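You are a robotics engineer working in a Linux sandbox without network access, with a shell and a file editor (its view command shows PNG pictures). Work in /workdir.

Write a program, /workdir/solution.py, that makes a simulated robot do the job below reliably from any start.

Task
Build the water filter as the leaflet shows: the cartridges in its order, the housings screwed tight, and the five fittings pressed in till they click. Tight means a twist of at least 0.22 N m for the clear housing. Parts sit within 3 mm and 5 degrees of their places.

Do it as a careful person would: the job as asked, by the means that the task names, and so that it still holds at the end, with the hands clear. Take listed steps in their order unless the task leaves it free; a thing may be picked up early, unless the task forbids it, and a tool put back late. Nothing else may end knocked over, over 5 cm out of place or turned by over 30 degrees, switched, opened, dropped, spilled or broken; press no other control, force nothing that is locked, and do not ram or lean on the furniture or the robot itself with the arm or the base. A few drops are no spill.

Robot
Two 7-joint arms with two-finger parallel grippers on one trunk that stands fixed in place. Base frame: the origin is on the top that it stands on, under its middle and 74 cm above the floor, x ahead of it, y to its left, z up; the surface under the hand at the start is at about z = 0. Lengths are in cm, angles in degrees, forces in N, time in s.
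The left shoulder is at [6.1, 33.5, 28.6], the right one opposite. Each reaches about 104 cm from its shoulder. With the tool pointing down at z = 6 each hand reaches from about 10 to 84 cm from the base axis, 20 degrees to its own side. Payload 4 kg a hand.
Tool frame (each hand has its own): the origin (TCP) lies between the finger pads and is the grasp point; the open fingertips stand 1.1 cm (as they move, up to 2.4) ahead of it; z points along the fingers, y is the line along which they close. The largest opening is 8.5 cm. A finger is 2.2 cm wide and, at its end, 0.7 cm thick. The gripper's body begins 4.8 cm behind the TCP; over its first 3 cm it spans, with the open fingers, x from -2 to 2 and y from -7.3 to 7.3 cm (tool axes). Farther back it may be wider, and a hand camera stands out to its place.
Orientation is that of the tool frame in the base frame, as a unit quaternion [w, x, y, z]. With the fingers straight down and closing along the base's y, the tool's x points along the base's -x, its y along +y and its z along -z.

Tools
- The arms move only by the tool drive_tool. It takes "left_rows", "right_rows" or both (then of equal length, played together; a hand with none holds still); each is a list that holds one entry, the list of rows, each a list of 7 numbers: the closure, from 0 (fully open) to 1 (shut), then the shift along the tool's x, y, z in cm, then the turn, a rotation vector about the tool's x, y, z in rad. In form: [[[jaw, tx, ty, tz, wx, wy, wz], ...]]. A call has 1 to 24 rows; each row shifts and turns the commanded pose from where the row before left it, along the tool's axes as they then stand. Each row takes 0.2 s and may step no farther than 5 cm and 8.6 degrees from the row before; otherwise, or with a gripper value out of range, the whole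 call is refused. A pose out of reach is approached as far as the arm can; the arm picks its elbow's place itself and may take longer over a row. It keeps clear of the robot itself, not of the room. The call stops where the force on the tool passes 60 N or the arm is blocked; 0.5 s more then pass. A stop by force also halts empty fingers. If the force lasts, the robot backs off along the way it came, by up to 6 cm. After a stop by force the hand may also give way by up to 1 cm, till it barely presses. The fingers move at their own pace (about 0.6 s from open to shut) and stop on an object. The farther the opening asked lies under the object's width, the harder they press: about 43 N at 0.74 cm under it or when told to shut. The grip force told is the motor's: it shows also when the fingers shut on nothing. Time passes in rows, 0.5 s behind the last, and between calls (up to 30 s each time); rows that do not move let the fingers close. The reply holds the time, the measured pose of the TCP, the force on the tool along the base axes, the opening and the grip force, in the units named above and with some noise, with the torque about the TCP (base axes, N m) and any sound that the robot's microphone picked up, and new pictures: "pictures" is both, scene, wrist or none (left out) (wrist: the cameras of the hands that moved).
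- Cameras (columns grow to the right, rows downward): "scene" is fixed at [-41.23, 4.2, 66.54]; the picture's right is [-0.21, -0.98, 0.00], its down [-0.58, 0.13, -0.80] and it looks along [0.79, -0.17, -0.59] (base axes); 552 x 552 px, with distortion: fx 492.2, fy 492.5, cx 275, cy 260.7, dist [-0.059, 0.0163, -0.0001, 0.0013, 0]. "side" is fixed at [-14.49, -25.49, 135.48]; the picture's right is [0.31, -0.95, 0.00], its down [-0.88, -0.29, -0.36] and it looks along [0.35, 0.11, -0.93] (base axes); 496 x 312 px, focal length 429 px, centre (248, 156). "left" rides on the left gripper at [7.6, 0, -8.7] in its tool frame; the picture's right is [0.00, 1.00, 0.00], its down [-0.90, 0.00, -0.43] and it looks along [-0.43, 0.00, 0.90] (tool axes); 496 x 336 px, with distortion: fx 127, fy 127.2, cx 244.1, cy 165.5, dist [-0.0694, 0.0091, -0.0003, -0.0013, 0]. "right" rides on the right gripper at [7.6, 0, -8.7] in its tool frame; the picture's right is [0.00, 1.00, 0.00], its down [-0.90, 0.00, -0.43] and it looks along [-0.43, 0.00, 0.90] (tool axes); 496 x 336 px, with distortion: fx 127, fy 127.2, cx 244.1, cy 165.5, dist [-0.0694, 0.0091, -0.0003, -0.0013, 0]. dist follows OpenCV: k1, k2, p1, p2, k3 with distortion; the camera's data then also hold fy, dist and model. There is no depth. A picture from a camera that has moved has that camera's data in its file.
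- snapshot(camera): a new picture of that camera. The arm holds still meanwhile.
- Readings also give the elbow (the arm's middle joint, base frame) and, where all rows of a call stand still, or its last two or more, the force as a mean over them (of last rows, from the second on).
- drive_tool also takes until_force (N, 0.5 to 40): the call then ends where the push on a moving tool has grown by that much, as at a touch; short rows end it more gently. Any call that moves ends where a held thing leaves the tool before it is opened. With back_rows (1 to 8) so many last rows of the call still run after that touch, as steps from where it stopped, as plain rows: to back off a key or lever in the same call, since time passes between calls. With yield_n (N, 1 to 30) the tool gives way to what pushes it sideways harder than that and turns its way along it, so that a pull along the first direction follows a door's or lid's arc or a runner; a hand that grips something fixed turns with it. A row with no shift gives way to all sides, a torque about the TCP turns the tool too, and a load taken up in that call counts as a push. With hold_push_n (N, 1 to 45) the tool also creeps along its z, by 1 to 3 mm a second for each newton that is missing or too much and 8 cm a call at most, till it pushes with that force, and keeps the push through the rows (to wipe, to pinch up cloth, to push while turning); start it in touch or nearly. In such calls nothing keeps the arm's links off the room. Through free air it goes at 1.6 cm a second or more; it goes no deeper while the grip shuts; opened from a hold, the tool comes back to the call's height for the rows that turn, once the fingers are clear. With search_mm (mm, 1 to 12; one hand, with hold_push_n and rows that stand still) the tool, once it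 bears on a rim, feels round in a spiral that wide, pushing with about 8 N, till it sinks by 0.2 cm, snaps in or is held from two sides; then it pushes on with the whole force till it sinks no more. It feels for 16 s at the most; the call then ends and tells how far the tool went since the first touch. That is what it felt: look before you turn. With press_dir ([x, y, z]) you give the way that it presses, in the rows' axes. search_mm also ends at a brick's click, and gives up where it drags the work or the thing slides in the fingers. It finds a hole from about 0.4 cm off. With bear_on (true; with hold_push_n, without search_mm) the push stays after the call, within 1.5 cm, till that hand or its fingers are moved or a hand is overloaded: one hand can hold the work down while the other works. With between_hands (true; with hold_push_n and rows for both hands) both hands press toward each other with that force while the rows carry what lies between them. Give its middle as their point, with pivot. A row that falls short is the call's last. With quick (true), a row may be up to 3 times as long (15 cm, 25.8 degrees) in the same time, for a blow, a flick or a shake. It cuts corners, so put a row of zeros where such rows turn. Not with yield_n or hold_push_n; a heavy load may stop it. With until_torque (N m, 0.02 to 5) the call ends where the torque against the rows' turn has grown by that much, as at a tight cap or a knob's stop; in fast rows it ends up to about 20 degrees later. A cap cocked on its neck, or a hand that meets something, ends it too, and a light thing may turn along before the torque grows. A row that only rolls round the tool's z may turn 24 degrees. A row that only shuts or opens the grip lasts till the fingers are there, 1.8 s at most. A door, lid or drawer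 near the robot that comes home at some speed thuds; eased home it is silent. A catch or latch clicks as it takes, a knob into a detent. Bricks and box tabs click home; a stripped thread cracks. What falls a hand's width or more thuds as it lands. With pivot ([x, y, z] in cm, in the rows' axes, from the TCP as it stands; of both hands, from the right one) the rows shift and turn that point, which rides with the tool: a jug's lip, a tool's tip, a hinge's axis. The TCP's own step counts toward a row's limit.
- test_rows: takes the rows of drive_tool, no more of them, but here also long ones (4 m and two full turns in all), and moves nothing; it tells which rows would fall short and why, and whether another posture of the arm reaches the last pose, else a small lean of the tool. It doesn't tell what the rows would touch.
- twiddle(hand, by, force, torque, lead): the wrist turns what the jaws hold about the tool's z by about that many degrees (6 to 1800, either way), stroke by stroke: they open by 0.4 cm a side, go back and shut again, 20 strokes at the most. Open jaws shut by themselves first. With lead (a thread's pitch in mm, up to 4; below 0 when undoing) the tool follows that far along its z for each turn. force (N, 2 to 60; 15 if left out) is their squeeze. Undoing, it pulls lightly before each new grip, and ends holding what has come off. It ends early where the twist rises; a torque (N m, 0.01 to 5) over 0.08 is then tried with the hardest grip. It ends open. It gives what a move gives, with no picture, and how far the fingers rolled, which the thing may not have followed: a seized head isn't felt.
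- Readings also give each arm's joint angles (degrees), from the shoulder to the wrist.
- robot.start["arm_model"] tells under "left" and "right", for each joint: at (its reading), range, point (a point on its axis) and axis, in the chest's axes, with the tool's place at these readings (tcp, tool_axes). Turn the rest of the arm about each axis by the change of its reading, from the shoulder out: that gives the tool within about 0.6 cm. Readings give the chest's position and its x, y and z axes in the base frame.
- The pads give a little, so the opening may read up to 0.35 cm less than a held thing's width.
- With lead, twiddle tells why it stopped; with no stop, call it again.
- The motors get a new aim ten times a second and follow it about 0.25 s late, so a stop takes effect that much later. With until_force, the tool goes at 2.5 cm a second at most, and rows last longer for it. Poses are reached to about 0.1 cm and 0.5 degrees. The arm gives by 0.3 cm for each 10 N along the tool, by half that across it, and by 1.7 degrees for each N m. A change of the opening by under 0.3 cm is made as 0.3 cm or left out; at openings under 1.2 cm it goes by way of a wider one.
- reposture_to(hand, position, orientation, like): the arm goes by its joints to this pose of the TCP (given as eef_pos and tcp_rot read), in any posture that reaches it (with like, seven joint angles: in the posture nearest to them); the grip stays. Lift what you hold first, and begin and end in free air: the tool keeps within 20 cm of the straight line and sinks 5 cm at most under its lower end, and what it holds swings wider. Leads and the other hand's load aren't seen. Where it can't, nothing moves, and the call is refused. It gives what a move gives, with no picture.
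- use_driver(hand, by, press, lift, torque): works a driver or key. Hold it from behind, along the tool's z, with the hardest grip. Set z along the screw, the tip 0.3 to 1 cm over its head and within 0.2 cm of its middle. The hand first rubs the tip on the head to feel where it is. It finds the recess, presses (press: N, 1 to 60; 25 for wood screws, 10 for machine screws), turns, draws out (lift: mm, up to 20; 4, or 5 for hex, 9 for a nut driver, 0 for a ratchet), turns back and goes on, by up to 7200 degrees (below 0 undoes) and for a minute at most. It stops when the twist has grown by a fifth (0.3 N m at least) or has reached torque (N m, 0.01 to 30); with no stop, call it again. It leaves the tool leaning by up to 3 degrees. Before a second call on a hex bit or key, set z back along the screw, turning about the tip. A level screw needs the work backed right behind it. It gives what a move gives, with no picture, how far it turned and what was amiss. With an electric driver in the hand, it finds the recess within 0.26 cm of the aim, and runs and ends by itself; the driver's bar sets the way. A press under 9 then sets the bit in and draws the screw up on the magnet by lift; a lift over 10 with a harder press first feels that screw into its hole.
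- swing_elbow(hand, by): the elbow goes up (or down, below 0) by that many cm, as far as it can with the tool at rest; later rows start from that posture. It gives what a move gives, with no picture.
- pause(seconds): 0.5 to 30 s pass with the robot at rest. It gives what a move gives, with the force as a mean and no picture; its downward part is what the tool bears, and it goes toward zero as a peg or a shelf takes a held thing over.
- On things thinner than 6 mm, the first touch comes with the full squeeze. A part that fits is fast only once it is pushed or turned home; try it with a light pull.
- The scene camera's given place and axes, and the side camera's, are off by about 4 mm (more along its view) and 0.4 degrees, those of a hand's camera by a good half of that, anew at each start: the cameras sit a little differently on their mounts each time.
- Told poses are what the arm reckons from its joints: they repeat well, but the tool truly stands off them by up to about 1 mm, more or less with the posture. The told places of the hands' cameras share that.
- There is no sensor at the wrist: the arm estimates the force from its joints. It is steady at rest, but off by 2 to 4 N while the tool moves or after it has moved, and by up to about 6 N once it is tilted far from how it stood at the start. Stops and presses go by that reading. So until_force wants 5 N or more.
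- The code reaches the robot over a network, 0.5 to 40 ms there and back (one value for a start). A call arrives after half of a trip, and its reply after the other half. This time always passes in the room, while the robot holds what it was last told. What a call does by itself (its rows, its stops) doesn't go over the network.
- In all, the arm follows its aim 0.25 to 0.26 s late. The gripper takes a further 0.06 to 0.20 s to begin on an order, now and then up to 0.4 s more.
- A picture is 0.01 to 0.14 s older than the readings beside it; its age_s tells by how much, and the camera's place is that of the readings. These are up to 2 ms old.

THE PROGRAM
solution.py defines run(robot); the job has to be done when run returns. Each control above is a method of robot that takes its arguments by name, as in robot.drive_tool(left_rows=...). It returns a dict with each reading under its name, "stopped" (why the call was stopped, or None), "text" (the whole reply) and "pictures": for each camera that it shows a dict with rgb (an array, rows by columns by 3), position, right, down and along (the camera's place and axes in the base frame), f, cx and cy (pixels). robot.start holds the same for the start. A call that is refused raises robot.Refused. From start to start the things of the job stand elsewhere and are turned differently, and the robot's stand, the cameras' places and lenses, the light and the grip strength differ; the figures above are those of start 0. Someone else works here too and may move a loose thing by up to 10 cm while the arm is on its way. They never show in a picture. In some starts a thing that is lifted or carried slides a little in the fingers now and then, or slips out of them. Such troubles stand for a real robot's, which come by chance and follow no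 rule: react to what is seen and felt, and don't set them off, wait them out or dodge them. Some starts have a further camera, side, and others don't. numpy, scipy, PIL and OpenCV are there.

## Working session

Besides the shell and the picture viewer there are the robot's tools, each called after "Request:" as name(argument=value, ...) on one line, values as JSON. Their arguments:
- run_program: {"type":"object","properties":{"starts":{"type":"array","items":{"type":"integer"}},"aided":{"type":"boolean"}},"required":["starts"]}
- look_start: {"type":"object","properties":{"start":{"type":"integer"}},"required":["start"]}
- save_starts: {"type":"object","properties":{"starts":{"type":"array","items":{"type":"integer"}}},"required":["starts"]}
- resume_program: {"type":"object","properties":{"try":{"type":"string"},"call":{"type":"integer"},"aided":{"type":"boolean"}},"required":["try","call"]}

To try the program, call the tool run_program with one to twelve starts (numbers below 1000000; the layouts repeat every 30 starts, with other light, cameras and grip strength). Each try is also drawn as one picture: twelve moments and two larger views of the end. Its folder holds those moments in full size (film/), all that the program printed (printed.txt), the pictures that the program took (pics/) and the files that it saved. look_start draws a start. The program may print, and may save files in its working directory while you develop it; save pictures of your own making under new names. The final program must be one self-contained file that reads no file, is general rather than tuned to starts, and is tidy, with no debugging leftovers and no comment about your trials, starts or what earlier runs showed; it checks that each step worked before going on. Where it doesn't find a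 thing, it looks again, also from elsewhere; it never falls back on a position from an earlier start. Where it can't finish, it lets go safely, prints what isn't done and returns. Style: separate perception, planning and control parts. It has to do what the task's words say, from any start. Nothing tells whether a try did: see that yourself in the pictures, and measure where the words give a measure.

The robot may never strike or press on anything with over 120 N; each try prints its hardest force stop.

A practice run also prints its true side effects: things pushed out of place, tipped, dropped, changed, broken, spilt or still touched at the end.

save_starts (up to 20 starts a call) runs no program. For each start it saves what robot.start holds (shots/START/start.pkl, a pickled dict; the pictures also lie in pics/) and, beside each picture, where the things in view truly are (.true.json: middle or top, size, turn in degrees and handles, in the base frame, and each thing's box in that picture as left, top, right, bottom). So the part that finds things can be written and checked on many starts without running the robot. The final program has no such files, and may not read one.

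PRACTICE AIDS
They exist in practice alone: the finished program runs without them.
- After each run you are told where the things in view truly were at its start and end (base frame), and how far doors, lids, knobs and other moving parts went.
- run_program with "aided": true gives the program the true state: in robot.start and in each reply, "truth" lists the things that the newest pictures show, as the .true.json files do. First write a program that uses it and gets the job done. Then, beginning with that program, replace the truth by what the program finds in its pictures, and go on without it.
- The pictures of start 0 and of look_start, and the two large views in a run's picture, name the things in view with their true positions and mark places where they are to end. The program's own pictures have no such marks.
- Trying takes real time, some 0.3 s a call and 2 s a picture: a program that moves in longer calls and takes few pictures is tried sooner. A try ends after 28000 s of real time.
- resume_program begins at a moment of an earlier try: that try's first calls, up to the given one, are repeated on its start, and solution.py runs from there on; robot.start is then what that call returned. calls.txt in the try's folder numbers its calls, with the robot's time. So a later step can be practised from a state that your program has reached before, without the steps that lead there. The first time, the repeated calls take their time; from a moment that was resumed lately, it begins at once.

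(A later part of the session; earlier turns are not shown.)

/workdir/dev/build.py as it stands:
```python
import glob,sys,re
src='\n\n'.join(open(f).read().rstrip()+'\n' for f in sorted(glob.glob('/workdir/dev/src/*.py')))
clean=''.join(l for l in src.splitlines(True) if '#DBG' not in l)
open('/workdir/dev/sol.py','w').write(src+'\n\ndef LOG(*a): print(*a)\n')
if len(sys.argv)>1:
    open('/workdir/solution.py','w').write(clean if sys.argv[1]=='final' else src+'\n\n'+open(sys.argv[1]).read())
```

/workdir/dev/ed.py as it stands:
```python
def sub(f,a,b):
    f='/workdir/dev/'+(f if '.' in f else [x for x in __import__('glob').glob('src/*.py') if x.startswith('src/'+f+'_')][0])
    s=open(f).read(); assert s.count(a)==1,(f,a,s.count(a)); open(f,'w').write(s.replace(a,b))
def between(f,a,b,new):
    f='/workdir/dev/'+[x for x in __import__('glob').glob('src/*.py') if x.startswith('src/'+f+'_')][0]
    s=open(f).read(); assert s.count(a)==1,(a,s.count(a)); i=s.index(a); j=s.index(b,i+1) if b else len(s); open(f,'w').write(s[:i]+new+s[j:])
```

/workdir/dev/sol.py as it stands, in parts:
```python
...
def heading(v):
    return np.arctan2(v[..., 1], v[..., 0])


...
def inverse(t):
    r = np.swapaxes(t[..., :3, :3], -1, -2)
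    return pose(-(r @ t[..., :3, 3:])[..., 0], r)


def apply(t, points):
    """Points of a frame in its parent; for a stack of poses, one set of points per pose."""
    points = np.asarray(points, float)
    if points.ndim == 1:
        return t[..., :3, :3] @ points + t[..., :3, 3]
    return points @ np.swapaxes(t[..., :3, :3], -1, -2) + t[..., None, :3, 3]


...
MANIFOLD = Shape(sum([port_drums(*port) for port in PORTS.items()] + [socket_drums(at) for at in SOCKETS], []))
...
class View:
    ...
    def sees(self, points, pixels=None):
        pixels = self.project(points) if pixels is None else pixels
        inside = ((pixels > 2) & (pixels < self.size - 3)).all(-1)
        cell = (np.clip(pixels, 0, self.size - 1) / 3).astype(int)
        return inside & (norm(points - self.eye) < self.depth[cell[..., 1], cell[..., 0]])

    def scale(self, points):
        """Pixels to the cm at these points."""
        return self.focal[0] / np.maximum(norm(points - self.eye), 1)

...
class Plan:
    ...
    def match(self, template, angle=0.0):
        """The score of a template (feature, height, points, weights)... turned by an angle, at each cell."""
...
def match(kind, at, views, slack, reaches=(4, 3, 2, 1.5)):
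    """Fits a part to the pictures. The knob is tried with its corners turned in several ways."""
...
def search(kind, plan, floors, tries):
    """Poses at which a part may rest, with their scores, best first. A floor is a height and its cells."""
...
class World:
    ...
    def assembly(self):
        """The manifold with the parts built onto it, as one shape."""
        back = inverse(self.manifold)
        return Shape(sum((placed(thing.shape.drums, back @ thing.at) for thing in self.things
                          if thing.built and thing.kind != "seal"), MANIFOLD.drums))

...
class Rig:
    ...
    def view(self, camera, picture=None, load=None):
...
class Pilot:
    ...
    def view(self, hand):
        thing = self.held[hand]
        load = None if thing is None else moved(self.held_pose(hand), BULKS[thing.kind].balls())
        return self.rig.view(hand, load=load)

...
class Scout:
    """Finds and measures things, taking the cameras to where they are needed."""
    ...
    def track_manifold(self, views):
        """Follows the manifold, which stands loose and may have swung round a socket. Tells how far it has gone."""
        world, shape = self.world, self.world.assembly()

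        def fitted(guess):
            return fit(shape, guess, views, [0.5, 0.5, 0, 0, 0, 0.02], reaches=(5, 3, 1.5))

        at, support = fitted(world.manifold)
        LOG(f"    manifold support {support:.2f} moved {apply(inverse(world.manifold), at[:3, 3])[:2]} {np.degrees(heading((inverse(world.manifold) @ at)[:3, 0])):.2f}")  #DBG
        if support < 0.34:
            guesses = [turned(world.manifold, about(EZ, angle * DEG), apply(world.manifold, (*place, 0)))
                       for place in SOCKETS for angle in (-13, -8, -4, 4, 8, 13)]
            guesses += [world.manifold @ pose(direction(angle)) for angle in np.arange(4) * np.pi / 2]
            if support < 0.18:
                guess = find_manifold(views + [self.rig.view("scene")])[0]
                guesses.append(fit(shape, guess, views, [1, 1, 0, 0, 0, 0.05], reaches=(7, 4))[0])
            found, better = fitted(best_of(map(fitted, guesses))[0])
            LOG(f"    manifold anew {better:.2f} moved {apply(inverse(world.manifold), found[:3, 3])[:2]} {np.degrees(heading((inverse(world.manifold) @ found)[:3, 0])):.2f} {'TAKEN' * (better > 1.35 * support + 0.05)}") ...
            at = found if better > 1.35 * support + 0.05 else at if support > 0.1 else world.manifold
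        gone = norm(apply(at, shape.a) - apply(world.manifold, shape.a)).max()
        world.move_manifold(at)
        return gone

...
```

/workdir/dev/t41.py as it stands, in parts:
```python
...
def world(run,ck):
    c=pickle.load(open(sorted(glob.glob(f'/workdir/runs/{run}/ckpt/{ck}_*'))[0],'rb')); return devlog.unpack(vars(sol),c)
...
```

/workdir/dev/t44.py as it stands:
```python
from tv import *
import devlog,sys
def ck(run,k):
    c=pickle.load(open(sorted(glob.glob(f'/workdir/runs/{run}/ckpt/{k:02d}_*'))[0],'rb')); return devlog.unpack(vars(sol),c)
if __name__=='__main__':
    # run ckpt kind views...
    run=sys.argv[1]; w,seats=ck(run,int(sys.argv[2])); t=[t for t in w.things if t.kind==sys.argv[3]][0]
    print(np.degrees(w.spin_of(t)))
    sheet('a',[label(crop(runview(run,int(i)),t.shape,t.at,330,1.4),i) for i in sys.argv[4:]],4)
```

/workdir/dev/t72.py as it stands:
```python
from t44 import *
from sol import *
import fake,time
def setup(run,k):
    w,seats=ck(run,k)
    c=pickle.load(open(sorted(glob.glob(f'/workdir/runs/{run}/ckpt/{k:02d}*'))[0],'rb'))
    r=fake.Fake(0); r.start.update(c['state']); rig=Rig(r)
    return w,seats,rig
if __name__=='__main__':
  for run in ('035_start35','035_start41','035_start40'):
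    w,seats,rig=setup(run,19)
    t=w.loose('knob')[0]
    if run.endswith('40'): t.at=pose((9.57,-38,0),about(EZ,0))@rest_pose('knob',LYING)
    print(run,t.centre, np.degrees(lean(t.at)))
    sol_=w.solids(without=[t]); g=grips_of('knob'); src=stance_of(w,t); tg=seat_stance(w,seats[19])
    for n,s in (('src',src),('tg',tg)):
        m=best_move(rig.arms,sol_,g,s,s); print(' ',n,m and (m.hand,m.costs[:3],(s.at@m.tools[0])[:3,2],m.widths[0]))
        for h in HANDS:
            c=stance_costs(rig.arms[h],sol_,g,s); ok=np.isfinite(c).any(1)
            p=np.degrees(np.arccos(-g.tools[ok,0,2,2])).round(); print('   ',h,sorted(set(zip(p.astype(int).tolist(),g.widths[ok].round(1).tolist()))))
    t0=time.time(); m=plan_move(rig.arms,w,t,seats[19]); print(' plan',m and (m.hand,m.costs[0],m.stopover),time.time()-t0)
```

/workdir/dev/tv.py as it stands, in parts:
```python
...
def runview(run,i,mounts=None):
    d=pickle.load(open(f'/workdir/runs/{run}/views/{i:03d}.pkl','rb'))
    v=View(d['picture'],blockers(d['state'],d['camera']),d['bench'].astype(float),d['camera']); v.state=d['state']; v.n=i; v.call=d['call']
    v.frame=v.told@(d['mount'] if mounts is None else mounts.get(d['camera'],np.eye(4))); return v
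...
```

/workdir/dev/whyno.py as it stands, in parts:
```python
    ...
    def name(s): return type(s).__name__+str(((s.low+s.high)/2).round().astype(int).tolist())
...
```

```bash
cd /workdir/dev; cat > t95.py <<'E'
from t72 import *
import re,sys
for s in sys.argv[1:]:
    run=f'040_start{s}'; seat=0; recent=[]; out=[]
    L=open(f'/workdir/runs/{run}/log.txt').read().split('\n')
    w=None
    for i,l in enumerate(L):
        m=re.match(r'SEAT (\d+)',l)
        if m and glob.glob(f'/workdir/runs/{run}/ckpt/{int(m[1]):02d}_*'): w,_=ck(run,int(m[1]))
        m=re.search(r'#(\d+) view (\d+) (\w+)',l)
        if m: recent.append((int(m[1]),int(m[2]),m[3]))
        m=re.search(r'manifold support ([\d.]+)',l)
        if m and w is not None:
            v=runview(run,recent[-1][1]); sp=apply(w.manifold,MANIFOLD.a)
            sh=np.mean(v.sees(sp)&(v.scale(sp)>3.5))
            out.append((round(sh,2),float(m[1]),recent[-1][0]))
    o=np.array(out); print(s,len(o),'share pct',np.percentile(o[:,0],[0,5,25,50]).round(2),[tuple(x) for x in out if x[0]<0.35])
E
python3 t95.py 72 76 81 74 2>&1 | sed 's/np.float64//g' | cut -c1-900
```

```text
72 105 share pct [0.   0.36 0.57 0.86] [((0.0), 0.0, 412)]
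76 121 share pct [0.   0.36 0.64 0.86] [((0.0), 0.0, 583)]
81 110 share pct [0.   0.   0.46 0.86] [((0.0), 0.0, 486), ((0.0), 0.41, 546), ((0.0), 0.41, 794), ((0.14), 0.42, 834), ((0.0), 0.44, 869), ((0.0), 0.45, 904), ((0.0), 0.47, 948), ((0.0), 0.43, 986), ((0.0), 0.4, 1025), ((0.0), 0.4, 1064), ((0.14), 0.45, 1100), ((0.14), 0.43, 1144), ((0.14), 0.44, 1181), ((0.14), 0.44, 1221)]
74 99 share pct [0.   0.36 0.64 0.86] [((0.0), 0.72, 319)]
```

```bash
cd /workdir/dev; PYTHONPATH=. python3 - <<'E'
from ed import *
sub('i','''        world, shape = self.world, self.world.assembly()

        def fitted(guess):''','''        world, shape, spots = self.world, self.world.assembly(), apply(self.world.manifold, MANIFOLD.a)
        views = [view for view in views if np.mean(view.sees(spots) & (view.scale(spots) > 3.5)) > 0.2]
        if not views:
            return 0.0

        def fitted(guess):''')
sub('i','''            at = found if better > 1.35 * support + 0.05 else at if support > 0.1 else world.manifold''',
'''            at = found if better > max(1.35 * support + 0.05, 0.25) else at if support > 0.1 else world.manifold''')
E
./lg 040_start75 812 925 q | cut -c1-230 | awk 'NR<=34 || /twists|housing|PRINT|twidd/'
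```

```text
#812 view 131 left
leaning 0.48 lean 1
locate housing score 0.51 newest 0.55 lean 1 at [18.13 -19.41 5.53] moved [0.02 -0.01 -0. ]
take housing left cost 1.8 pitch 0 width 3.4 open 5.6 via None
#813 l n1 t1329 p[18.23,-19.32,17.32] F[1.1,0.0,1.9] w5.68 q[56,43,-38,78,26,68,42]
#814 l n9 {uf8.0} t1332 p[18.27,-19.34,13.08] F[2.3,-0.1,1.3] w5.68 q[57,45,-36,82,28,62,40]
#815 l n5 {uf8.0} t1333 p[18.12,-19.37,11.93] F[1.9,0.2,1.0] w5.68 q[57,46,-36,82,29,60,40]
#816 l n1 t1334 p[18.14,-19.37,11.95] F[2.1,0.4,1.6] w3.28 q[57,46,-36,82,29,60,40]
grasp width 3.28 of 3.40 error [0.02 0.01 -0.01] force [2.1 0.4 1.6] grip 48.2
#817 l n4 t1336 p[18.13,-19.41,16.43] F[1.5,-0.8,0.8] w3.28 q[56,43,-37,79,27,66,42]
remedy raise_elbow left
#818 swing l n0 {'by': 2.0714960183964877} t1337 p[18.12,-19.41,16.41] F[0.8,1.2,1.0] w3.28 q[65,40,-21,80,14,63,51]
#819 l n8 t1339 p[25.63,-1.5,19.59] F[2.3,-0.5,-0.2] w3.28 q[50,12,-24,122,36,36,79]
#820 view 132 left
#821 l n10 t1342 p[30.39,6.11,17.47] F[2.6,0.0,1.2] w3.28 q[17,22,-40,112,18,52,144]
#822 view 133 left
in hand 0.22 free 0.41 change [-0.06 0. 0.3 ] pitch -1.7 width 3.28
#823 view 134 scene
manifold anew 0.40 moved [-0.22 0.03] -5.02 TAKEN
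collar 0.32 bare 0.41
inspect collar score 0.32 off [-0.05 0.01 -0. ] lean 0.0
#824 l n9 t1349 p[22.52,3.56,25.8] F[2.3,0.0,0.0] w3.28 q[24,12,-42,106,7,66,129]
#825 view 135 left
in hand 0.39 free 0.39 change [-0. 0. -0.] pitch -0.0 width 3.28
#826 l n1 t1350 p[22.52,3.57,25.26] F[1.8,0.5,-0.1] w3.28 q[24,12,-42,107,8,65,129]
#827 l n2 {uf7.0} t1351 p[22.39,3.61,24.7] F[2.0,-0.3,0.2] w3.28 q[25,12,-42,108,8,64,128]
#828 l n1 {uf7.0} t1352 p[22.46,3.39,24.22] F[2.6,-0.4,0.3] w3.28 q[25,13,-42,108,8,63,128]
lined up [0.02 -0.17 11.99] lean 0.4
#829 l n9 {uf7.0} t1354 p[22.47,3.6,23.07] F[1.3,-0.7,1.0] w3.28 q[25,14,-42,110,9,61,127]
entered False [0.03 0.04 10.84] force [1.3 -0.7 1. ]
#830 l n14 {uf7.0} t1358 p[22.49,3.68,16.9] F[1.9,0.3,0.3] w3.28 q[29,20,-39,116,15,50,122]
#831 l n5 {uf7.0} t1359 p[22.41,3.64,16.35] F[1.6,0.8,2.4] w3.28 q[29,20,-39,117,16,49,121] !r5 touch; the commanded pose now lies on the row's line,as far along as the tool got
down [-0.01 0.07 4.12] force [1.6 0.8 2.4] tips 13.97
#832 twidd l n0 {'by': 1200,'force': 25,'torque': 0.15,'lead': 3} t1369 p[22.3,3.5,16.73] F[1.7,0.2,0.9] w4.91 q[8,44,-84,116,47,67,138] stopped: the force on the tool passed its limit at 60
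twists [0.06 0.05 0.02 0. -0.03 -0.05 0.09 0.09 0.07 0.14 0. -0.05] idle 0.00 force [3.2 5.4 22. ]
twists [0.08 0.03 0.12 0.06 0.26 0.12 0.02 0.06 -0.04 0.13 0.15 -0.02] idle -0.04 force [1.1 5.4 23.8]
twists [-0.06 0.04 0.04 0.05 -0.04 -0.01 0.04 -0.01 -0.02 0.03 -0.05 0.03] idle 0.01 force [-1.2 5.5 26.1]
twists [-0.02 0.01 -0.01 0.01 0.06 0.11 -0.05 0.12 0.01 0.03 0.03 0.13] idle -0.01 force [-0.6 1.8 27.9]
housing tight False foot 3.92
PRINT the housing of socket 3: it isn't down and tight
```

```bash
cd /workdir/dev; for s in 72 73 74 75 76 77 78 79 80 81 82 83; do grep -B2 "twidd" ../runs/040_start$s/log.txt | grep -v "down" | grep -o "#[0-9]* [a-z]* [lr]\| q\[[^]]*\]\|stopped.\{0,50\}" | grep -v "^stopped in" | tr -d '\n' | sed 's/, /,/g; s/#\([0-9]*\) drive/\n'$s' #\1/g; s/stopped: / /g' | cut -c1-150; done; echo; grep "#832" ../runs/040_start75/log.txt
```

```text
72 #636 l q[-21,7,-31,132,6,41,123]#637 twidd l q[-46,66,-113,132,57,89,175]#638 twidd l q[-54,23,-77,132,31,47,49] the twist at the wrist rose to the
72 #698 l q[-8,13,-37,126,10,44,113]#699 twidd l q[-32,56,-99,126,56,76,176]#700 twidd l q[-30,28,-72,126,34,51,91] the twist at the wrist rose to the
72 #761 l q[1,22,-49,119,22,48,85]#762 twidd l q[-13,53,-93,120,56,74,175]#763 twidd l q[3,21,-46,120,20,46,34] the twist at the wrist rose to the tor

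73 #535 r q[69,15,22,122,-7,45,-26]#536 twidd r q[101,26,69,123,-32,52,-175]#537 twidd r q[71,16,25,122,-10,44,-26] the twist at the wrist rose to the
73 #598 r q[63,16,35,122,-13,46,112]#599 twidd r q[48,16,17,122,-8,43,-25] the twist at the wrist rose to the torque asked 
73 #661 r q[8,19,-17,116,7,47,-92]#662 twidd r q[76,48,92,119,-52,72,-175]#663 twidd r q[48,20,34,118,-15,46,-15] the twist at the wrist rose to the t

74 #634 l q[45,6,19,132,-3,42,-105]#635 twidd l q[20,8,-11,132,4,40,15] the twist at the wrist rose to the torque asked 
74 #712 l q[2,18,-51,124,21,44,-33]#713 twidd l q[-10,30,-74,125,40,51,76] the twist at the wrist rose to the torque asked 
74 #776 l q[18,26,-45,113,22,49,-152]#777 twidd l q[26,23,-35,114,17,46,-22] the twist at the wrist rose to the torque asked 

75 #668 r q[63,43,-17,72,12,66,-51]#669 twidd r q[85,43,25,74,-19,67,-169]#670 twidd r q[61,44,-22,73,16,66,-1] the twist at the wrist rose to the tor
75 #756 l q[-1,19,-63,128,24,46,-110]#757 twidd l q[0,20,-64,129,28,46,14] the twist at the wrist rose to the torque asked 
75 #831 l q[29,20,-39,117,16,49,121]#832 twidd l q[8,44,-84,116,47,67,138] the force on the tool passed its limit at 60 N (
75 #924 l q[101,19,51,119,-19,50,146]
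75 #925 l q[100,21,51,120,-21,48,149]#926 twidd l q[44,18,-21,119,9,45,136]#927 twidd l q[28,22,-42,118,20,46,37] the twist at the wrist rose to the t

76 #693 l q[3,1,-3,138,0,41,97]#694 twidd l q[-1,1,-7,140,1,38,146]#695 twidd l q[1,2,-4,140,0,38,46] the twist at the wrist rose to the torque asked 
76 #775 l q[-6,7,-35,133,5,42,139]#776 twidd l q[-28,60,-109,134,56,82,174]#777 twidd l q[-37,34,-91,134,44,56,97] the twist at the wrist rose to the 
76 #871 l q[5,16,-44,125,16,45,151]#872 twidd l q[-11,61,-103,125,59,84,175]#873 twidd l q[-11,30,-73,125,38,53,74] the twist at the wrist rose to the

77 #631 l q[48,33,-21,93,13,56,98]#632 twidd l q[26,49,-65,92,46,70,171]#633 twidd l q[36,39,-43,92,29,61,92] the twist at the wrist rose to the torqu
77 #714 l q[66,41,0,75,0,65,109]#715 twidd l q[42,51,-50,74,39,73,161]#716 twidd l q[55,43,-21,75,17,65,44] the twist at the wrist rose to the torque 
77 #801 r q[11,4,-5,135,1,41,73]#802 twidd r q[13,5,-3,136,0,39,-54] the twist at the wrist rose to the torque asked 

78 #546 l q[-16,3,-19,136,-1,41,57]#547 twidd l q[-11,4,-16,137,1,39,155]#548 twidd l q[-5,4,-9,137,0,39,62] the twist at the wrist rose to the torque
78 #627 l q[-1,6,-24,133,-1,41,92]#628 twidd l q[-29,71,-117,132,57,93,175]#629 twidd l q[-41,31,-84,131,36,52,59] the twist at the wrist rose to the 
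78 #691 l q[45,11,4,125,0,44,-99]#692 twidd l q[20,14,-26,125,11,43,17] the twist at the wrist rose to the torque asked 

79 #629 l q[34,14,-12,122,4,44,78]#630 twidd l q[-8,55,-95,122,57,76,175]#631 twidd l q[1,24,-57,122,28,48,57] the twist at the wrist rose to the torq
79 #731 l q[26,26,-38,110,20,51,121]#732 twidd l q[8,45,-76,110,49,66,172]#733 twidd l q[24,27,-42,111,24,50,65] the twist at the wrist rose to the to
79 #826 l q[43,32,-25,96,15,56,105]#827 twidd l q[23,48,-66,96,46,69,168]#828 twidd l q[40,33,-31,97,20,56,48] the twist at the wrist rose to the torq

80 #537 r q[60,46,-17,67,15,70,-111]#538 twidd r q[82,46,28,69,-18,69,-169]#539 twidd r q[66,45,-4,68,5,67,-52] the twist at the wrist rose to the tor
80 #608 l q[9,16,-41,124,16,43,-32]#609 twidd l q[-11,31,-75,125,40,52,68] the twist at the wrist rose to the torque asked 
80 #689 l q[64,18,17,115,-11,48,87]#690 twidd l q[1,59,-94,113,59,79,176]#691 twidd l q[6,36,-66,112,37,57,84] the twist at the wrist rose to the torq

81 #646 l q[-3,24,-60,122,27,49,124]#647 twidd l q[-8,56,-97,122,58,78,176]#648 twidd l q[-3,26,-63,123,32,49,66] the twist at the wrist rose to the t
81 #749 l q[29,23,-33,113,18,47,-23]#750 twidd l q[14,31,-56,114,34,51,87] the twist at the wrist rose to the torque asked 

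82 #567 l q[53,13,10,123,-3,44,-86]#568 twidd l q[19,17,-31,123,12,43,26] the twist at the wrist rose to the torque asked 
82 #656 r q[67,24,13,106,-7,51,148]#657 twidd r q[57,26,0,105,0,50,11] the twist at the wrist rose to the torque asked 
82 #736 l q[42,32,-28,96,17,56,98]#737 twidd l q[23,49,-68,96,48,70,172]#738 twidd l q[32,38,-46,97,31,59,93] the twist at the wrist rose to the torqu

83 #517 l q[24,16,-26,122,10,46,69]#518 twidd l q[-8,53,-94,122,56,74,176]#519 twidd l q[3,22,-54,123,27,46,55] the twist at the wrist rose to the tor
83 #601 l q[30,24,-32,111,16,50,69]#602 twidd l q[7,48,-79,110,52,69,173]#603 twidd l q[33,24,-28,112,15,48,16] the twist at the wrist rose to the tor
83 #663 l q[48,30,-18,97,11,54,-114]#664 twidd l q[41,33,-30,98,18,54,13] the twist at the wrist rose to the torque asked 

  #832 twidd l n0 {'by': 1200, 'force': 25, 'torque': 0.15, 'lead': 3} t1369 p[22.3, 3.5, 16.73] F[1.7, 0.2, 0.9] M0.04 w4.91 q[8, 44, -84, 116, 47, 67, 138] stops so far: 1, the hardest at 60 N | stopped: the force on the tool passed its limit at 60 N (the readings are from after the stop); the commanded pose is now the measured one | fingers rolled: 100. STOP the force on the tool passed its limit at 60 N (the readings are from after the stop); the
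```

```bash
cd /workdir/dev; ./lg 040_start72 385 560 s | grep -v "^leaning\|^remedy" | cut -c1-170 | head -70; echo ------; ./lg 040_start76 548 610 s | grep -v "^leaning\|^remedy" | cut -c1-170 | head -30
```

```text
inspect orange score 0.44 off [-0.03 -0. -0. ] lean 0.0
SEAT 9 the collar of socket 1 call 389 t 528 cpu 38
locate collar score 0.86 newest 0.78 lean 0 at [41.52 -28.7 0.6 ] moved [0.03 -0.02 -0. ]
locate collar score 0.82 newest 0.74 lean 0 at [41.5 -28.71 0.6 ] moved [-0.02 -0.01 -0. ]
take collar right cost 3.2 pitch 0 width 3.04 open 5.2 via None
grasp width 0.00 of 3.04 error [-0. -0.06 -0. ] force [0.6 0.1 0.4] grip 49.0
PRINT the collar of socket 1: the grip missed
locate collar score 0.02 newest 0.01 lean 0 at [41.28 -28.84 0.6 ] moved [-0.22 -0.13 0. ]
locate collar score 0.01 newest 0.01 lean 0 at [41.51 -28.53 0.6 ] moved [0.01 0.18 -0. ]
locate collar score 0.01 newest 0.00 lean 0 at [41.52 -28.52 0.6 ] moved [0.02 0.19 -0. ]
manifold anew 0.18 moved [-14.1 32.98] 176.58 TAKEN
PRINT the collar of socket 1: the part is no longer where it was
locate collar score 0.90 newest 0.81 lean 0 at [35.93 2.74 0.6 ] moved [-0.17 -0.08 0. ]
locate collar score 0.87 newest 0.77 lean 0 at [35.95 2.75 0.6 ] moved [0.02 0. -0. ]
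take collar left cost 102.1 pitch 0 width 3.04 open 5.2 via [27.87 0.15 -0. ]
grasp width 3.12 of 3.04 error [0.01 0.05 -0.05] force [-0.3 0.3 -0.2] grip 60.6
in hand 0.51 free 0.51 change [-0. 0. -0.] pitch 0.0 width 3.12
#427 l n7 {uf7.0} t605 p[28.16,-0.27,6.77] F[1.0,0.8,-0.4] w3.16 !r2 touch; the commanded pose now lies on the row's line,as far along as the tool got
#428 l n7 {uf7.0} t606 p[28.18,-0.26,6.77] F[1.4,1.4,-0.1] w3.16 !r2 touch; the commanded pose now lies on the row's line,as far along as the tool got
locate collar score 0.34 newest 0.36 lean 0 at [26.19 -2.45 0.6 ] moved [-2.02 -2.18 -0.02]
locate collar score 0.14 newest 0.15 lean 0 at [28.12 0.06 0.6 ] moved [-0.09 0.33 -0.02]
locate collar score 0.14 newest 0.01 lean 0 at [26.18 -2.19 0.6 ] moved [-2.03 -1.92 -0.02]
manifold anew 0.48 moved [-7.19 28.92] -169.91 TAKEN
PRINT the collar of socket 1: the part is no longer where it was
locate collar score 0.79 newest 0.72 lean 0 at [50.2 -27.45 0.6 ] moved [-0.1 0.04 -0. ]
locate collar score 0.82 newest 0.77 lean 0 at [50.21 -27.45 0.6 ] moved [0.01 -0.01 -0. ]
take collar right cost 4.8 pitch 0 width 3.04 open 5.2 via None
grasp width 3.08 of 3.04 error [0.03 0.04 -0.02] force [0.4 -0.7 -0.4] grip 60.4
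in hand 0.29 free 0.29 change [-0. -0. -0.] pitch -0.0 width 3.08
in hand 0.29 free 0.29 change [-0. -0. -0.] pitch -0.0 width 3.08
mouth support 0.55 off axis [-0.01 -0.05] singles [-0. 0.]0.67 [-0. -0.01]0.67 [0.03 0.01]0.28
lined up [0.02 -0.06 11.98] lean 0.3
entered False [0.05 0.04 10.8 ] force [0.5 -0.5 0.8]
down [-0.02 0.06 9.96] force [0.5 -1.3 1.8] tips 10.34
collar 0.15 bare 0.56
inspect collar score 0.00 off [0.01 0.02 -0. ] lean 0.0
collar 0.34 bare 0.51
inspect collar score 0.34 off [-0.08 0.08 0. ] lean 0.0
SEAT 10 the collar of socket 2 call 475 t 672 cpu 85
locate collar score 0.68 newest 0.62 lean 0 at [10.11 8.16 0.6 ] moved [0.01 0.03 -0. ]
locate collar score 0.74 newest 0.74 lean 0 at [10.09 8.15 0.6 ] moved [-0.02 -0. -0. ]
take collar right cost 3.8 pitch 0 width 3.04 open 5.2 via None
grasp width 3.12 of 3.04 error [0.05 -0.07 0.01] force [0.8 -0.1 -0.5] grip 61.0
in hand 0.37 free 0.37 change [-0. -0. -0.] pitch -0.0 width 3.12
in hand 0.25 free 0.25 change [-0. -0. -0.] pitch 0.0 width 3.12
mouth support 0.47 off axis [-0.04 -0.02] singles [-0. -0.03]0.69 [0.04 0.08]0.59 [0.13 -0.03]0.20
lined up [-0.01 0.04 12.03] lean 0.5
#494 r n9 {uf7.0} t694 p[31.86,21.08,14.32] F[-0.5,0.0,-0.4] w3.12 !r9 touch; the commanded pose now lies on the row's line,as far along as the tool got
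#495 r n6 {uf7.0} t696 p[31.91,21.05,14.33] F[-0.2,-0.1,-0.1] w3.12 !r6 touch; the commanded pose now lies on the row's line,as far along as the tool got
entered True [0.02 0.1 11.59] force [-0.2 -0.1 -0.1]
hop 0 aim [-0.02 -0.02] landed [-0.03 0.05 11.58] force 3.8
hop 1 aim [0.02 -0.06] landed [0.03 -0.08 11.25] force 0.5
entered False [0.04 -0.08 10.86] force [0.1 0.1 0.4]
down [0.04 -0.02 9.98] force [0.7 -1.1 2.4] tips 10.34
collar 0.55 bare 0.59
inspect collar score 0.55 off [0.06 0.01 -0. ] lean 0.0
SEAT 11 the collar of socket 3 call 506 t 708 cpu 86
locate collar score 0.26 newest 0.26 lean 90 at [34.59 14.95 4.31] moved [0.13 -0.31 0. ]
locate collar score 0.20 newest 0.18 lean 90 at [34.64 15. 4.31] moved [0.18 -0.25 0. ]
locate collar score 0.12 newest 0.06 lean 90 at [34.64 15.03 4.31] moved [0.19 -0.22 0. ]
PRINT the collar of socket 3: the part is no longer where it was
locate collar score 0.14 newest 0.13 lean 90 at [39.36 34.89 3.11] moved [0.29 -0.03 0. ]
locate collar score 0.07 newest 0.08 lean 0 at [38.01 37.57 0.6 ] moved [-1.06 2.65 -2.51]
locate collar score 0.15 newest 0.07 lean 94 at [39.32 34.74 3.45] moved [0.25 -0.18 0.34]
PRINT the collar of socket 3: the part is no longer where it was
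locate collar score 0.11 newest 0.12 lean 90 at [54.56 24.15 1.51] moved [-0.16 -0.03 0. ]
locate collar score 0.10 newest 0.08 lean 90 at [54.57 24.15 1.51] moved [-0.15 -0.04 0. ]
PRINT the collar of socket 3: the part is no longer where it was
locate collar score 0.68 newest 0.61 lean 0 at [35.42 8.11 3.4 ] moved [0.2 0.06 -0. ]
locate collar score 0.56 newest 0.41 lean 0 at [35.41 8.11 3.4 ] moved [-0.01 0.01 0. ]
------
locate collar score 0.59 newest 0.54 lean 0 at [35.04 -22.54 0.6 ] moved [0.06 -0.04 0. ]
locate collar score 0.64 newest 0.62 lean 0 at [35.02 -22.53 0.6 ] moved [-0.02 0.01 -0. ]
take collar right cost 3.2 pitch 0 width 3.04 open 5.2 via None
grasp width 0.00 of 3.04 error [0.04 -0.02 -0.02] force [-0.2 -0.7 -2.5] grip 43.5
PRINT the collar of socket 2: the grip missed
locate collar score 0.00 newest 0.00 lean 0 at [35.03 -22.55 0.6 ] moved [0.01 -0.03 -0. ]
locate collar score 0.00 newest 0.00 lean 0 at [35.03 -22.56 0.6 ] moved [0.01 -0.03 -0. ]
locate collar score 0.00 newest 0.00 lean 0 at [35.05 -22.43 0.6 ] moved [0.03 0.1 -0. ]
manifold anew 0.00 moved [-0.23 -1.98] -13.00
PRINT the collar of socket 2: the part is no longer where it was
locate collar score 0.75 newest 0.68 lean 0 at [40.59 -22.18 0.6 ] moved [0.02 -0.02 -0. ]
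locate collar score 0.76 newest 0.71 lean 0 at [40.6 -22.17 0.6 ] moved [0.01 0.01 -0. ]
take collar right cost 3.2 pitch 0 width 3.04 open 5.2 via None
grasp width 3.07 of 3.04 error [-0.07 -0.05 -0.09] force [-0.5 -0.1 0.2] grip 53.5
in hand 0.28 free 0.28 change [-0. -0. -0.] pitch -0.0 width 3.07
in hand 0.34 free 0.34 change [0. 0. 0.] pitch -0.0 width 3.07
mouth support 0.64 off axis [-0.02 -0.01] singles [0.06 -0.05]0.72 [-0.03 0.06]0.67 [0. 0.]0.00
lined up [0.07 -0.02 12.02] lean 0.2
entered False [-0.08 -0.04 10.75] force [-0.9 -0.2 -0.9]
```

```bash
cd /workdir/dev; python3 build.py; cat > t96.py <<'E'
from t72 import *
import re
def views_before(run,call,n):
    out=[]
    for l in open(f'/workdir/runs/{run}/log.txt'):
        m=re.search(r'#(\d+) view (\d+) (\w+)',l)
        if m and int(m[1])<=call: out.append((int(m[2]),m[3]))
    return out[-n:]
for run,k,call,n in (('040_start72',9,413,3),('040_start81',12,487,3),('040_start72',14,753,3),('040_start75',14,823,3),('040_start82',19,1051,3)):
    w,seats,rig=setup(run,k)
    vs=views_before(run,call,n); scene=[runview(run,i) for i,c in vs if c=='scene']; hand=[runview(run,i) for i,c in vs if c!='scene']
    rig.view=lambda c: scene[0]
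    sc=Scout(rig,None,w); before=w.manifold.copy()
    g=sc.track_manifold(hand); print(run,call,vs,'gone',round(g,2),'turn',np.degrees(heading((inverse(before)@w.manifold)[:3,0])).round(1))
E
python3 t96.py 2>&1 | tail -20
./lg 040_start76 1080 1140 s | grep -v "^leaning\|^remedy" | cut -c1-170 | head -30; echo -----;  ./lg 040_start77 1040 1090 s | grep -v "^leaning\|^remedy" | cut -c1-170 | head -30;  echo -----;  ./lg 040_start82 1005 1070 s | grep -v "^leaning\|^remedy" | cut -c1-170 | head -40
```

```text
040_start72 413 [(87, 'right'), (88, 'right'), (89, 'scene')] gone 0.0 turn -0.0
040_start81 487 [(107, 'right'), (108, 'right'), (109, 'scene')] gone 0.0 turn -0.0
    manifold support 0.17 moved [-0.09  0.02] -2.21
    manifold anew 0.43 moved [-0.03  0.02] -11.89 TAKEN
040_start72 753 [(151, 'left'), (152, 'left'), (153, 'scene')] gone 3.38 turn -11.9
    manifold support 0.15 moved [-0.23  0.04] -0.88
    manifold anew 0.40 moved [-0.22  0.03] -5.01 TAKEN
040_start75 823 [(132, 'left'), (133, 'left'), (134, 'scene')] gone 1.5 turn -5.0
    manifold support 0.07 moved [ 0.11 -0.35] 1.28
    manifold anew 0.31 moved [ 0.04 -0.76] -3.22 TAKEN
040_start82 1051 [(171, 'left'), (172, 'left'), (173, 'scene')] gone 1.91 turn -3.2
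in hand 0.35 free 0.53 change [-0.02 -0. 0.33] pitch -3.8 width 1.47
in hand 0.49 free 0.49 change [-0. 0. -0.] pitch 0.0 width 1.47
mouth support 0.54 off axis [-0.02 -0.03] singles [-0.01 -0.01]0.62 [0. 0.01]0.61 [0.02 -0.04]0.41
lined up [0.07 -0. 4.62] lean 0.2
#1091 l n9 {uf7.0} t1757 p[24.99,38.63,9.65] F[-1.2,-4.6,-0.6] w1.47 !r7 touch; the commanded pose now lies on the row's line,as far along as the tool got
#1092 l n5 {uf7.0} t1758 p[24.94,38.67,9.64] F[-1.1,-4.1,-0.4] w1.47 !r4 touch; the commanded pose now lies on the row's line,as far along as the tool got
entered True [0.05 -0. 4.12] force [-1.1 -4.1 -0.4]
#1094 l n3 {uf7.0} t1776 p[25.17,38.72,9.37] F[-4.2,-2.6,0.3] w1.47 !r3 touch; the commanded pose now lies on the row's line,as far along as the tool got
#1095 l n4 {uf7.0} t1778 p[25.18,38.72,9.36] F[-4.3,-2.1,-0.1] w1.47 !r4 touch; the commanded pose now lies on the row's line,as far along as the tool got
entered True [0.29 0.02 3.85] force [-4.3 -2.1 -0.1]
#1096 l n3 {'hold_push_n': 10,'search_mm': 4,'press_dir': [0.8330814320786252,0.007812937328567221,0.5530951866868188]} t1783 p[25.15,38.98,8.64] F[-1.9,-3.4,-0.9] w1.47 
entered False [0.26 0.11 3.17] force [-1.9 -3.4 -0.9]
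down [0.23 0.13 3.17] force [-1.9 -3.4 -0.9] tips 6.37
press push 0 off [0. 0.02 -0.32] w 0.0 clicks 0
press push 1 off [-0.15 -0.01 -0.73] w 0.0 clicks 0
bore covered 0.62
inspect connector score 0.08 off [0.05 0.16 -0. ] lean 0.0
bore covered 0.80
inspect connector score 0.14 off [0.05 0.18 -0. ] lean 0.0
bore covered 0.70
inspect connector score 0.08 off [-0.01 0.13 -0. ] lean 0.0
confirm 0.08 against 0.38 apart 2.46 at [1.56 0.3 -1.63] lean 35
PRINT the connector: the connector isn't on its seat
locate connector score 0.15 newest 0.11 lean 35 at [22.96 37.65 3.31] moved [-0.22 0.26 0. ]
locate connector score 0.12 newest 0.14 lean 35 at [23.16 37.44 3.36] moved [-0.02 0.05 0.05]
locate connector score 0.10 newest 0.12 lean 34 at [23.26 37.44 3.43] moved [0.08 0.05 0.12]
PRINT the connector: the part is no longer where it was
bore covered 0.00
inspect connector score 0.00 off [-0.04 -0.01 -0. ] lean 0.0
manifold anew 0.33 moved [0.01 0.01] 0.24
-----
in hand 0.10 free 0.10 change [-0. 0. 0.] pitch -0.0 width 2.48
manifold anew 0.32 moved [-0.03 -0.08] 0.37
in hand 0.12 free 0.12 change [-0. -0. -0.] pitch 0.0 width 2.48
manifold anew 0.27 moved [-0.02 0.02] -0.33
manifold anew 0.29 moved [0.02 0. ] 0.09
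mouth support 0.61 off axis [-0. 0.07] singles [-0.01 0.02]0.57 [0.03 0. ]0.76 [0. 0.]0.00
lined up [0.04 -0.01 4.63] lean 0.1
#1049 r n9 {uf7.0} t1741 p[32.21,-34.14,8.13] F[0.0,-1.0,-0.3] w2.48 !r6 touch; the commanded pose now lies on the row's line,as far along as the tool got
#1050 r n6 {uf7.0} t1742 p[32.23,-34.14,8.13] F[0.1,-1.0,-0.1] w2.48 !r3 touch; the commanded pose now lies on the row's line,as far along as the tool got
entered True [0.04 -0.01 4.26] force [0.1 -1. -0.1]
#1051 r n3 {'hold_push_n': 10,'search_mm': 4,'press_dir': [-0.6998361879670617,0.0033701902078583645,0.7142954233576568]} t1750 p[32.73,-34.29,6.94] F[-0.3,-0.2,-1.2] w2.
entered False [0.48 -0.1 3.1 ] force [-0.3 -0.2 -1.2]
down [0.55 -0.1 3.1 ] force [-0.3 -0.2 -1.2] tips 4.46
manifold anew 0.29 moved [0.03 -0.05] 0.12
inspect tap score 0.07 off [-0. 0. -0.07] lean 1.1
manifold anew 0.28 moved [0.01 -0.05] 0.02
inspect tap score 0.07 off [-0. -0. -0.08] lean 0.9
manifold anew 0.27 moved [-0.01 0.02] 0.16
inspect tap score 0.07 off [-0. -0. 0.01] lean 0.6
confirm 0.07 against 0.09 apart 4.55 at [2.45 0.44 2.71] lean 35
manifold anew 0.33 moved [-0.08 0.25] -0.52
PRINT the tap: the tap isn't on its seat
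locate tap score 0.52 newest 0.45 lean 95 at [34.56 -40.44 2.23] moved [-0.21 0.21 0.09]
locate tap score 0.48 newest 0.38 lean 95 at [34.55 -40.41 2.21] moved [-0.01 0.03 -0.02]
take tap right cost 8.3 pitch 60 width 0.88 open 3.1 via None
grasp width 0.88 of 0.88 error [0.07 -0.02 -0.04] force [-0.1 -0.6 -1.3] grip 52.1
in hand 0.25 free 0.25 change [0. -0. -0.] pitch -0.0 width 0.88
manifold anew 0.33 moved [0.05 -0.26] 0.48
in hand 0.10 free 0.10 change [0. 0. 0.] pitch -0.0 width 0.88
manifold anew 0.34 moved [-0.03 0.06] -0.10
-----
grasp width 2.97 of 3.10 error [-0.02 -0.05 -0.04] force [0.1 -0.3 -2.1] grip 48.6
in hand 0.17 free 0.30 change [-0.02 0.02 -0.07] pitch -2.3 width 2.97
manifold anew 0.30 moved [-0.06 -0.25] 0.35
in hand 0.29 free 0.46 change [-0. 0.12 0.23] pitch -3.5 width 2.97
mouth support 0.55 off axis [0.02 0.02] singles [0.03 0.04]0.64 [-0.02 -0.06]0.58 [-0.05 0.04]0.58
lined up [0. -0.02 4.61] lean 0.3
#1024 l n9 {uf7.0} t1653 p[23.11,-13.34,7.7] F[1.8,-1.6,-3.0] w2.97 !r9 touch; the commanded pose now lies on the row's line,as far along as the tool got
entered True [0.12 -0.09 3.72] force [1.8 -1.6 -3. ]
PRINT the knob: it has slid off its seat
in hand 0.34 free 0.59 change [-0.03 0.05 -0.02] pitch -5.8 width 2.97
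#1034 l n7 {uf7.0} t1693 p[11.81,-13.39,3.27] F[-0.6,0.0,-0.1] w2.97 !r7 touch; the commanded pose now lies on the row's line,as far along as the tool got
locate knob score 0.50 newest 0.46 lean 59 at [10.46 -14.6 1.18] moved [-0.09 0.01 -0. ]
locate knob score 0.54 newest 0.61 lean 57 at [10.39 -14.66 1.26] moved [-0.07 -0.05 0.08]
take knob left cost 7.9 pitch 30 width 3.1 open 5.3 via None
grasp width 3.01 of 3.10 error [-0.02 0.09 -0.03] force [-0.6 0.2 -1. ] grip 48.9
in hand 0.24 free 0.24 change [0. 0.04 0. ] pitch 0.0 width 2.97
manifold anew 0.35 moved [0.07 -0.68] -2.66 TAKEN
in hand 0.19 free 0.34 change [0.04 0.07 0.22] pitch -3.4 width 2.97
mouth support 0.46 off axis [0.02 -0.01] singles [-0.03 -0.01]0.64 [0.08 -0.1 ]0.56 [-0.07 0.09]0.40
lined up [-0.09 -0. 4.62] lean 0.2
#1058 l n9 {uf7.0} t1738 p[21.55,-13.04,8.1] F[-1.0,1.2,-1.8] w2.97 !r7 touch; the commanded pose now lies on the row's line,as far along as the tool got
entered False [0.2 -0.15 3.53] force [1.6 -0.5 -1. ]
down [0.18 -0.16 3.31] force [1.8 -1.1 -0.5] tips 4.71
manifold anew 0.29 moved [0.01 -0.02] -0.23
bore covered 1.00
inspect knob score 0.48 off [0.03 0.01 0. ] lean 0.0
face knob off by 24.7
```

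```bash
cd /workdir/dev; cat build.py; python3 build.py final; cd ..; wc solution.py; awk 'length>120{print FILENAME": "FNR": "length}' solution.py; grep -n -i "LOG\|DBG\|devlog\|open(\|pickle\|truth\|start [0-9]\|trial\|earlier run\|TODO\|import " solution.py; python3 - <<'E'
import ast,collections,builtins,re
src=open('/workdir/solution.py').read(); t=ast.parse(src)
names=collections.Counter(n.id for n in ast.walk(t) if isinstance(n,ast.Name) and isinstance(n.ctx,ast.Load))
attrs=collections.Counter(n.attr for n in ast.walk(t) if isinstance(n,ast.Attribute) and isinstance(n.ctx,ast.Load))
top=set()
for n in t.body:
    if isinstance(n,(ast.FunctionDef,ast.ClassDef)): top.add(n.name)
    elif isinstance(n,ast.Assign):
        for x in n.targets:
            for y in ast.walk(x):
                if isinstance(y,ast.Name): top.add(y.id)
    elif isinstance(n,(ast.Import,ast.ImportFrom)):
        for a in n.names: top.add((a.asname or a.name).split('.')[0])
print('unused top',[n for n in top if not names[n]])
for c in t.body:
    if isinstance(c,ast.ClassDef):
        for f in c.body:
            if isinstance(f,ast.FunctionDef) and not attrs[f.name] and not f.name.startswith('__'): print('unused method',c.name,f.name)
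stored={n.attr for n in ast.walk(t) if isinstance(n,ast.Attribute) and isinstance(n.ctx,ast.Store)}
print('stored never read',[a for a in stored if not attrs[a]])
for f in ast.walk(t):
    if isinstance(f,ast.FunctionDef):
        st={n.id for n in ast.walk(f) if isinstance(n,ast.Name) and isinstance(n.ctx,ast.Store)}|{a.arg for g in ast.walk(f) if isinstance(g,(ast.FunctionDef,ast.Lambda)) for a in g.args.args+g.args.kwonlyargs+[x for x in (g.args.vararg,g.args.kwarg) if x]}|{g.name for g in ast.walk(f) if isinstance(g,(ast.FunctionDef,ast.ExceptHandler)) and g is not f and g.name}
        ld={n.id for n in ast.walk(f) if isinstance(n,ast.Name) and isinstance(n.ctx,ast.Load)}
        un=[n for n in st-ld if n not in('_','self') and n not in {g.name for g in ast.walk(f) if isinstance(g,ast.FunctionDef)}]
        if un: print('unused local',f.name,un)
        und=[n for n in ld-st-top if not hasattr(builtins,n)]
        if und: print('free',f.name,und)
E
```

```text
import glob,sys,re
src='\n\n'.join(open(f).read().rstrip()+'\n' for f in sorted(glob.glob('/workdir/dev/src/*.py')))
clean=''.join(l for l in src.splitlines(True) if '#DBG' not in l)
open('/workdir/dev/sol.py','w').write(src+'\n\ndef LOG(*a): print(*a)\n')
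if len(sys.argv)>1:
    open('/workdir/solution.py','w').write(clean if sys.argv[1]=='final' else src+'\n\n'+open(sys.argv[1]).read())
  3037  18308 153605 solution.py
6:import os
11:from dataclasses import dataclass, field, replace
12:from functools import lru_cache
13:from itertools import permutations
15:import cv2
16:import numpy as np
17:from scipy.ndimage import minimum_filter1d
18:from scipy.spatial.distance import cdist
19:from scipy.spatial.transform import Rotation
652:            return ramp(cv2.morphologyEx(light, cv2.MORPH_GRADIENT, np.ones((5, 5))), 0.15, 0.45) * plain
2438:        trial = replace(seat, thing=Thing(seat.kind, world.pose_of(seat, FITS[seat.kind].home), built=True))
2439:        if self.confirm(trial, [], 0.2)[0]:
2442:            world.things.append(trial.thing)
2443:            seat.thing, seat.doubted = trial.thing, False
unused top ['run']
stored never read []
free blend ['share']
unused local clear_way ['goal']
free onward ['self', 'arm', 'opening', 'hand', 'tails', 'goals', 'costs']
free fitted ['shape', 'views']
free roll ['hand', 'rig']
```

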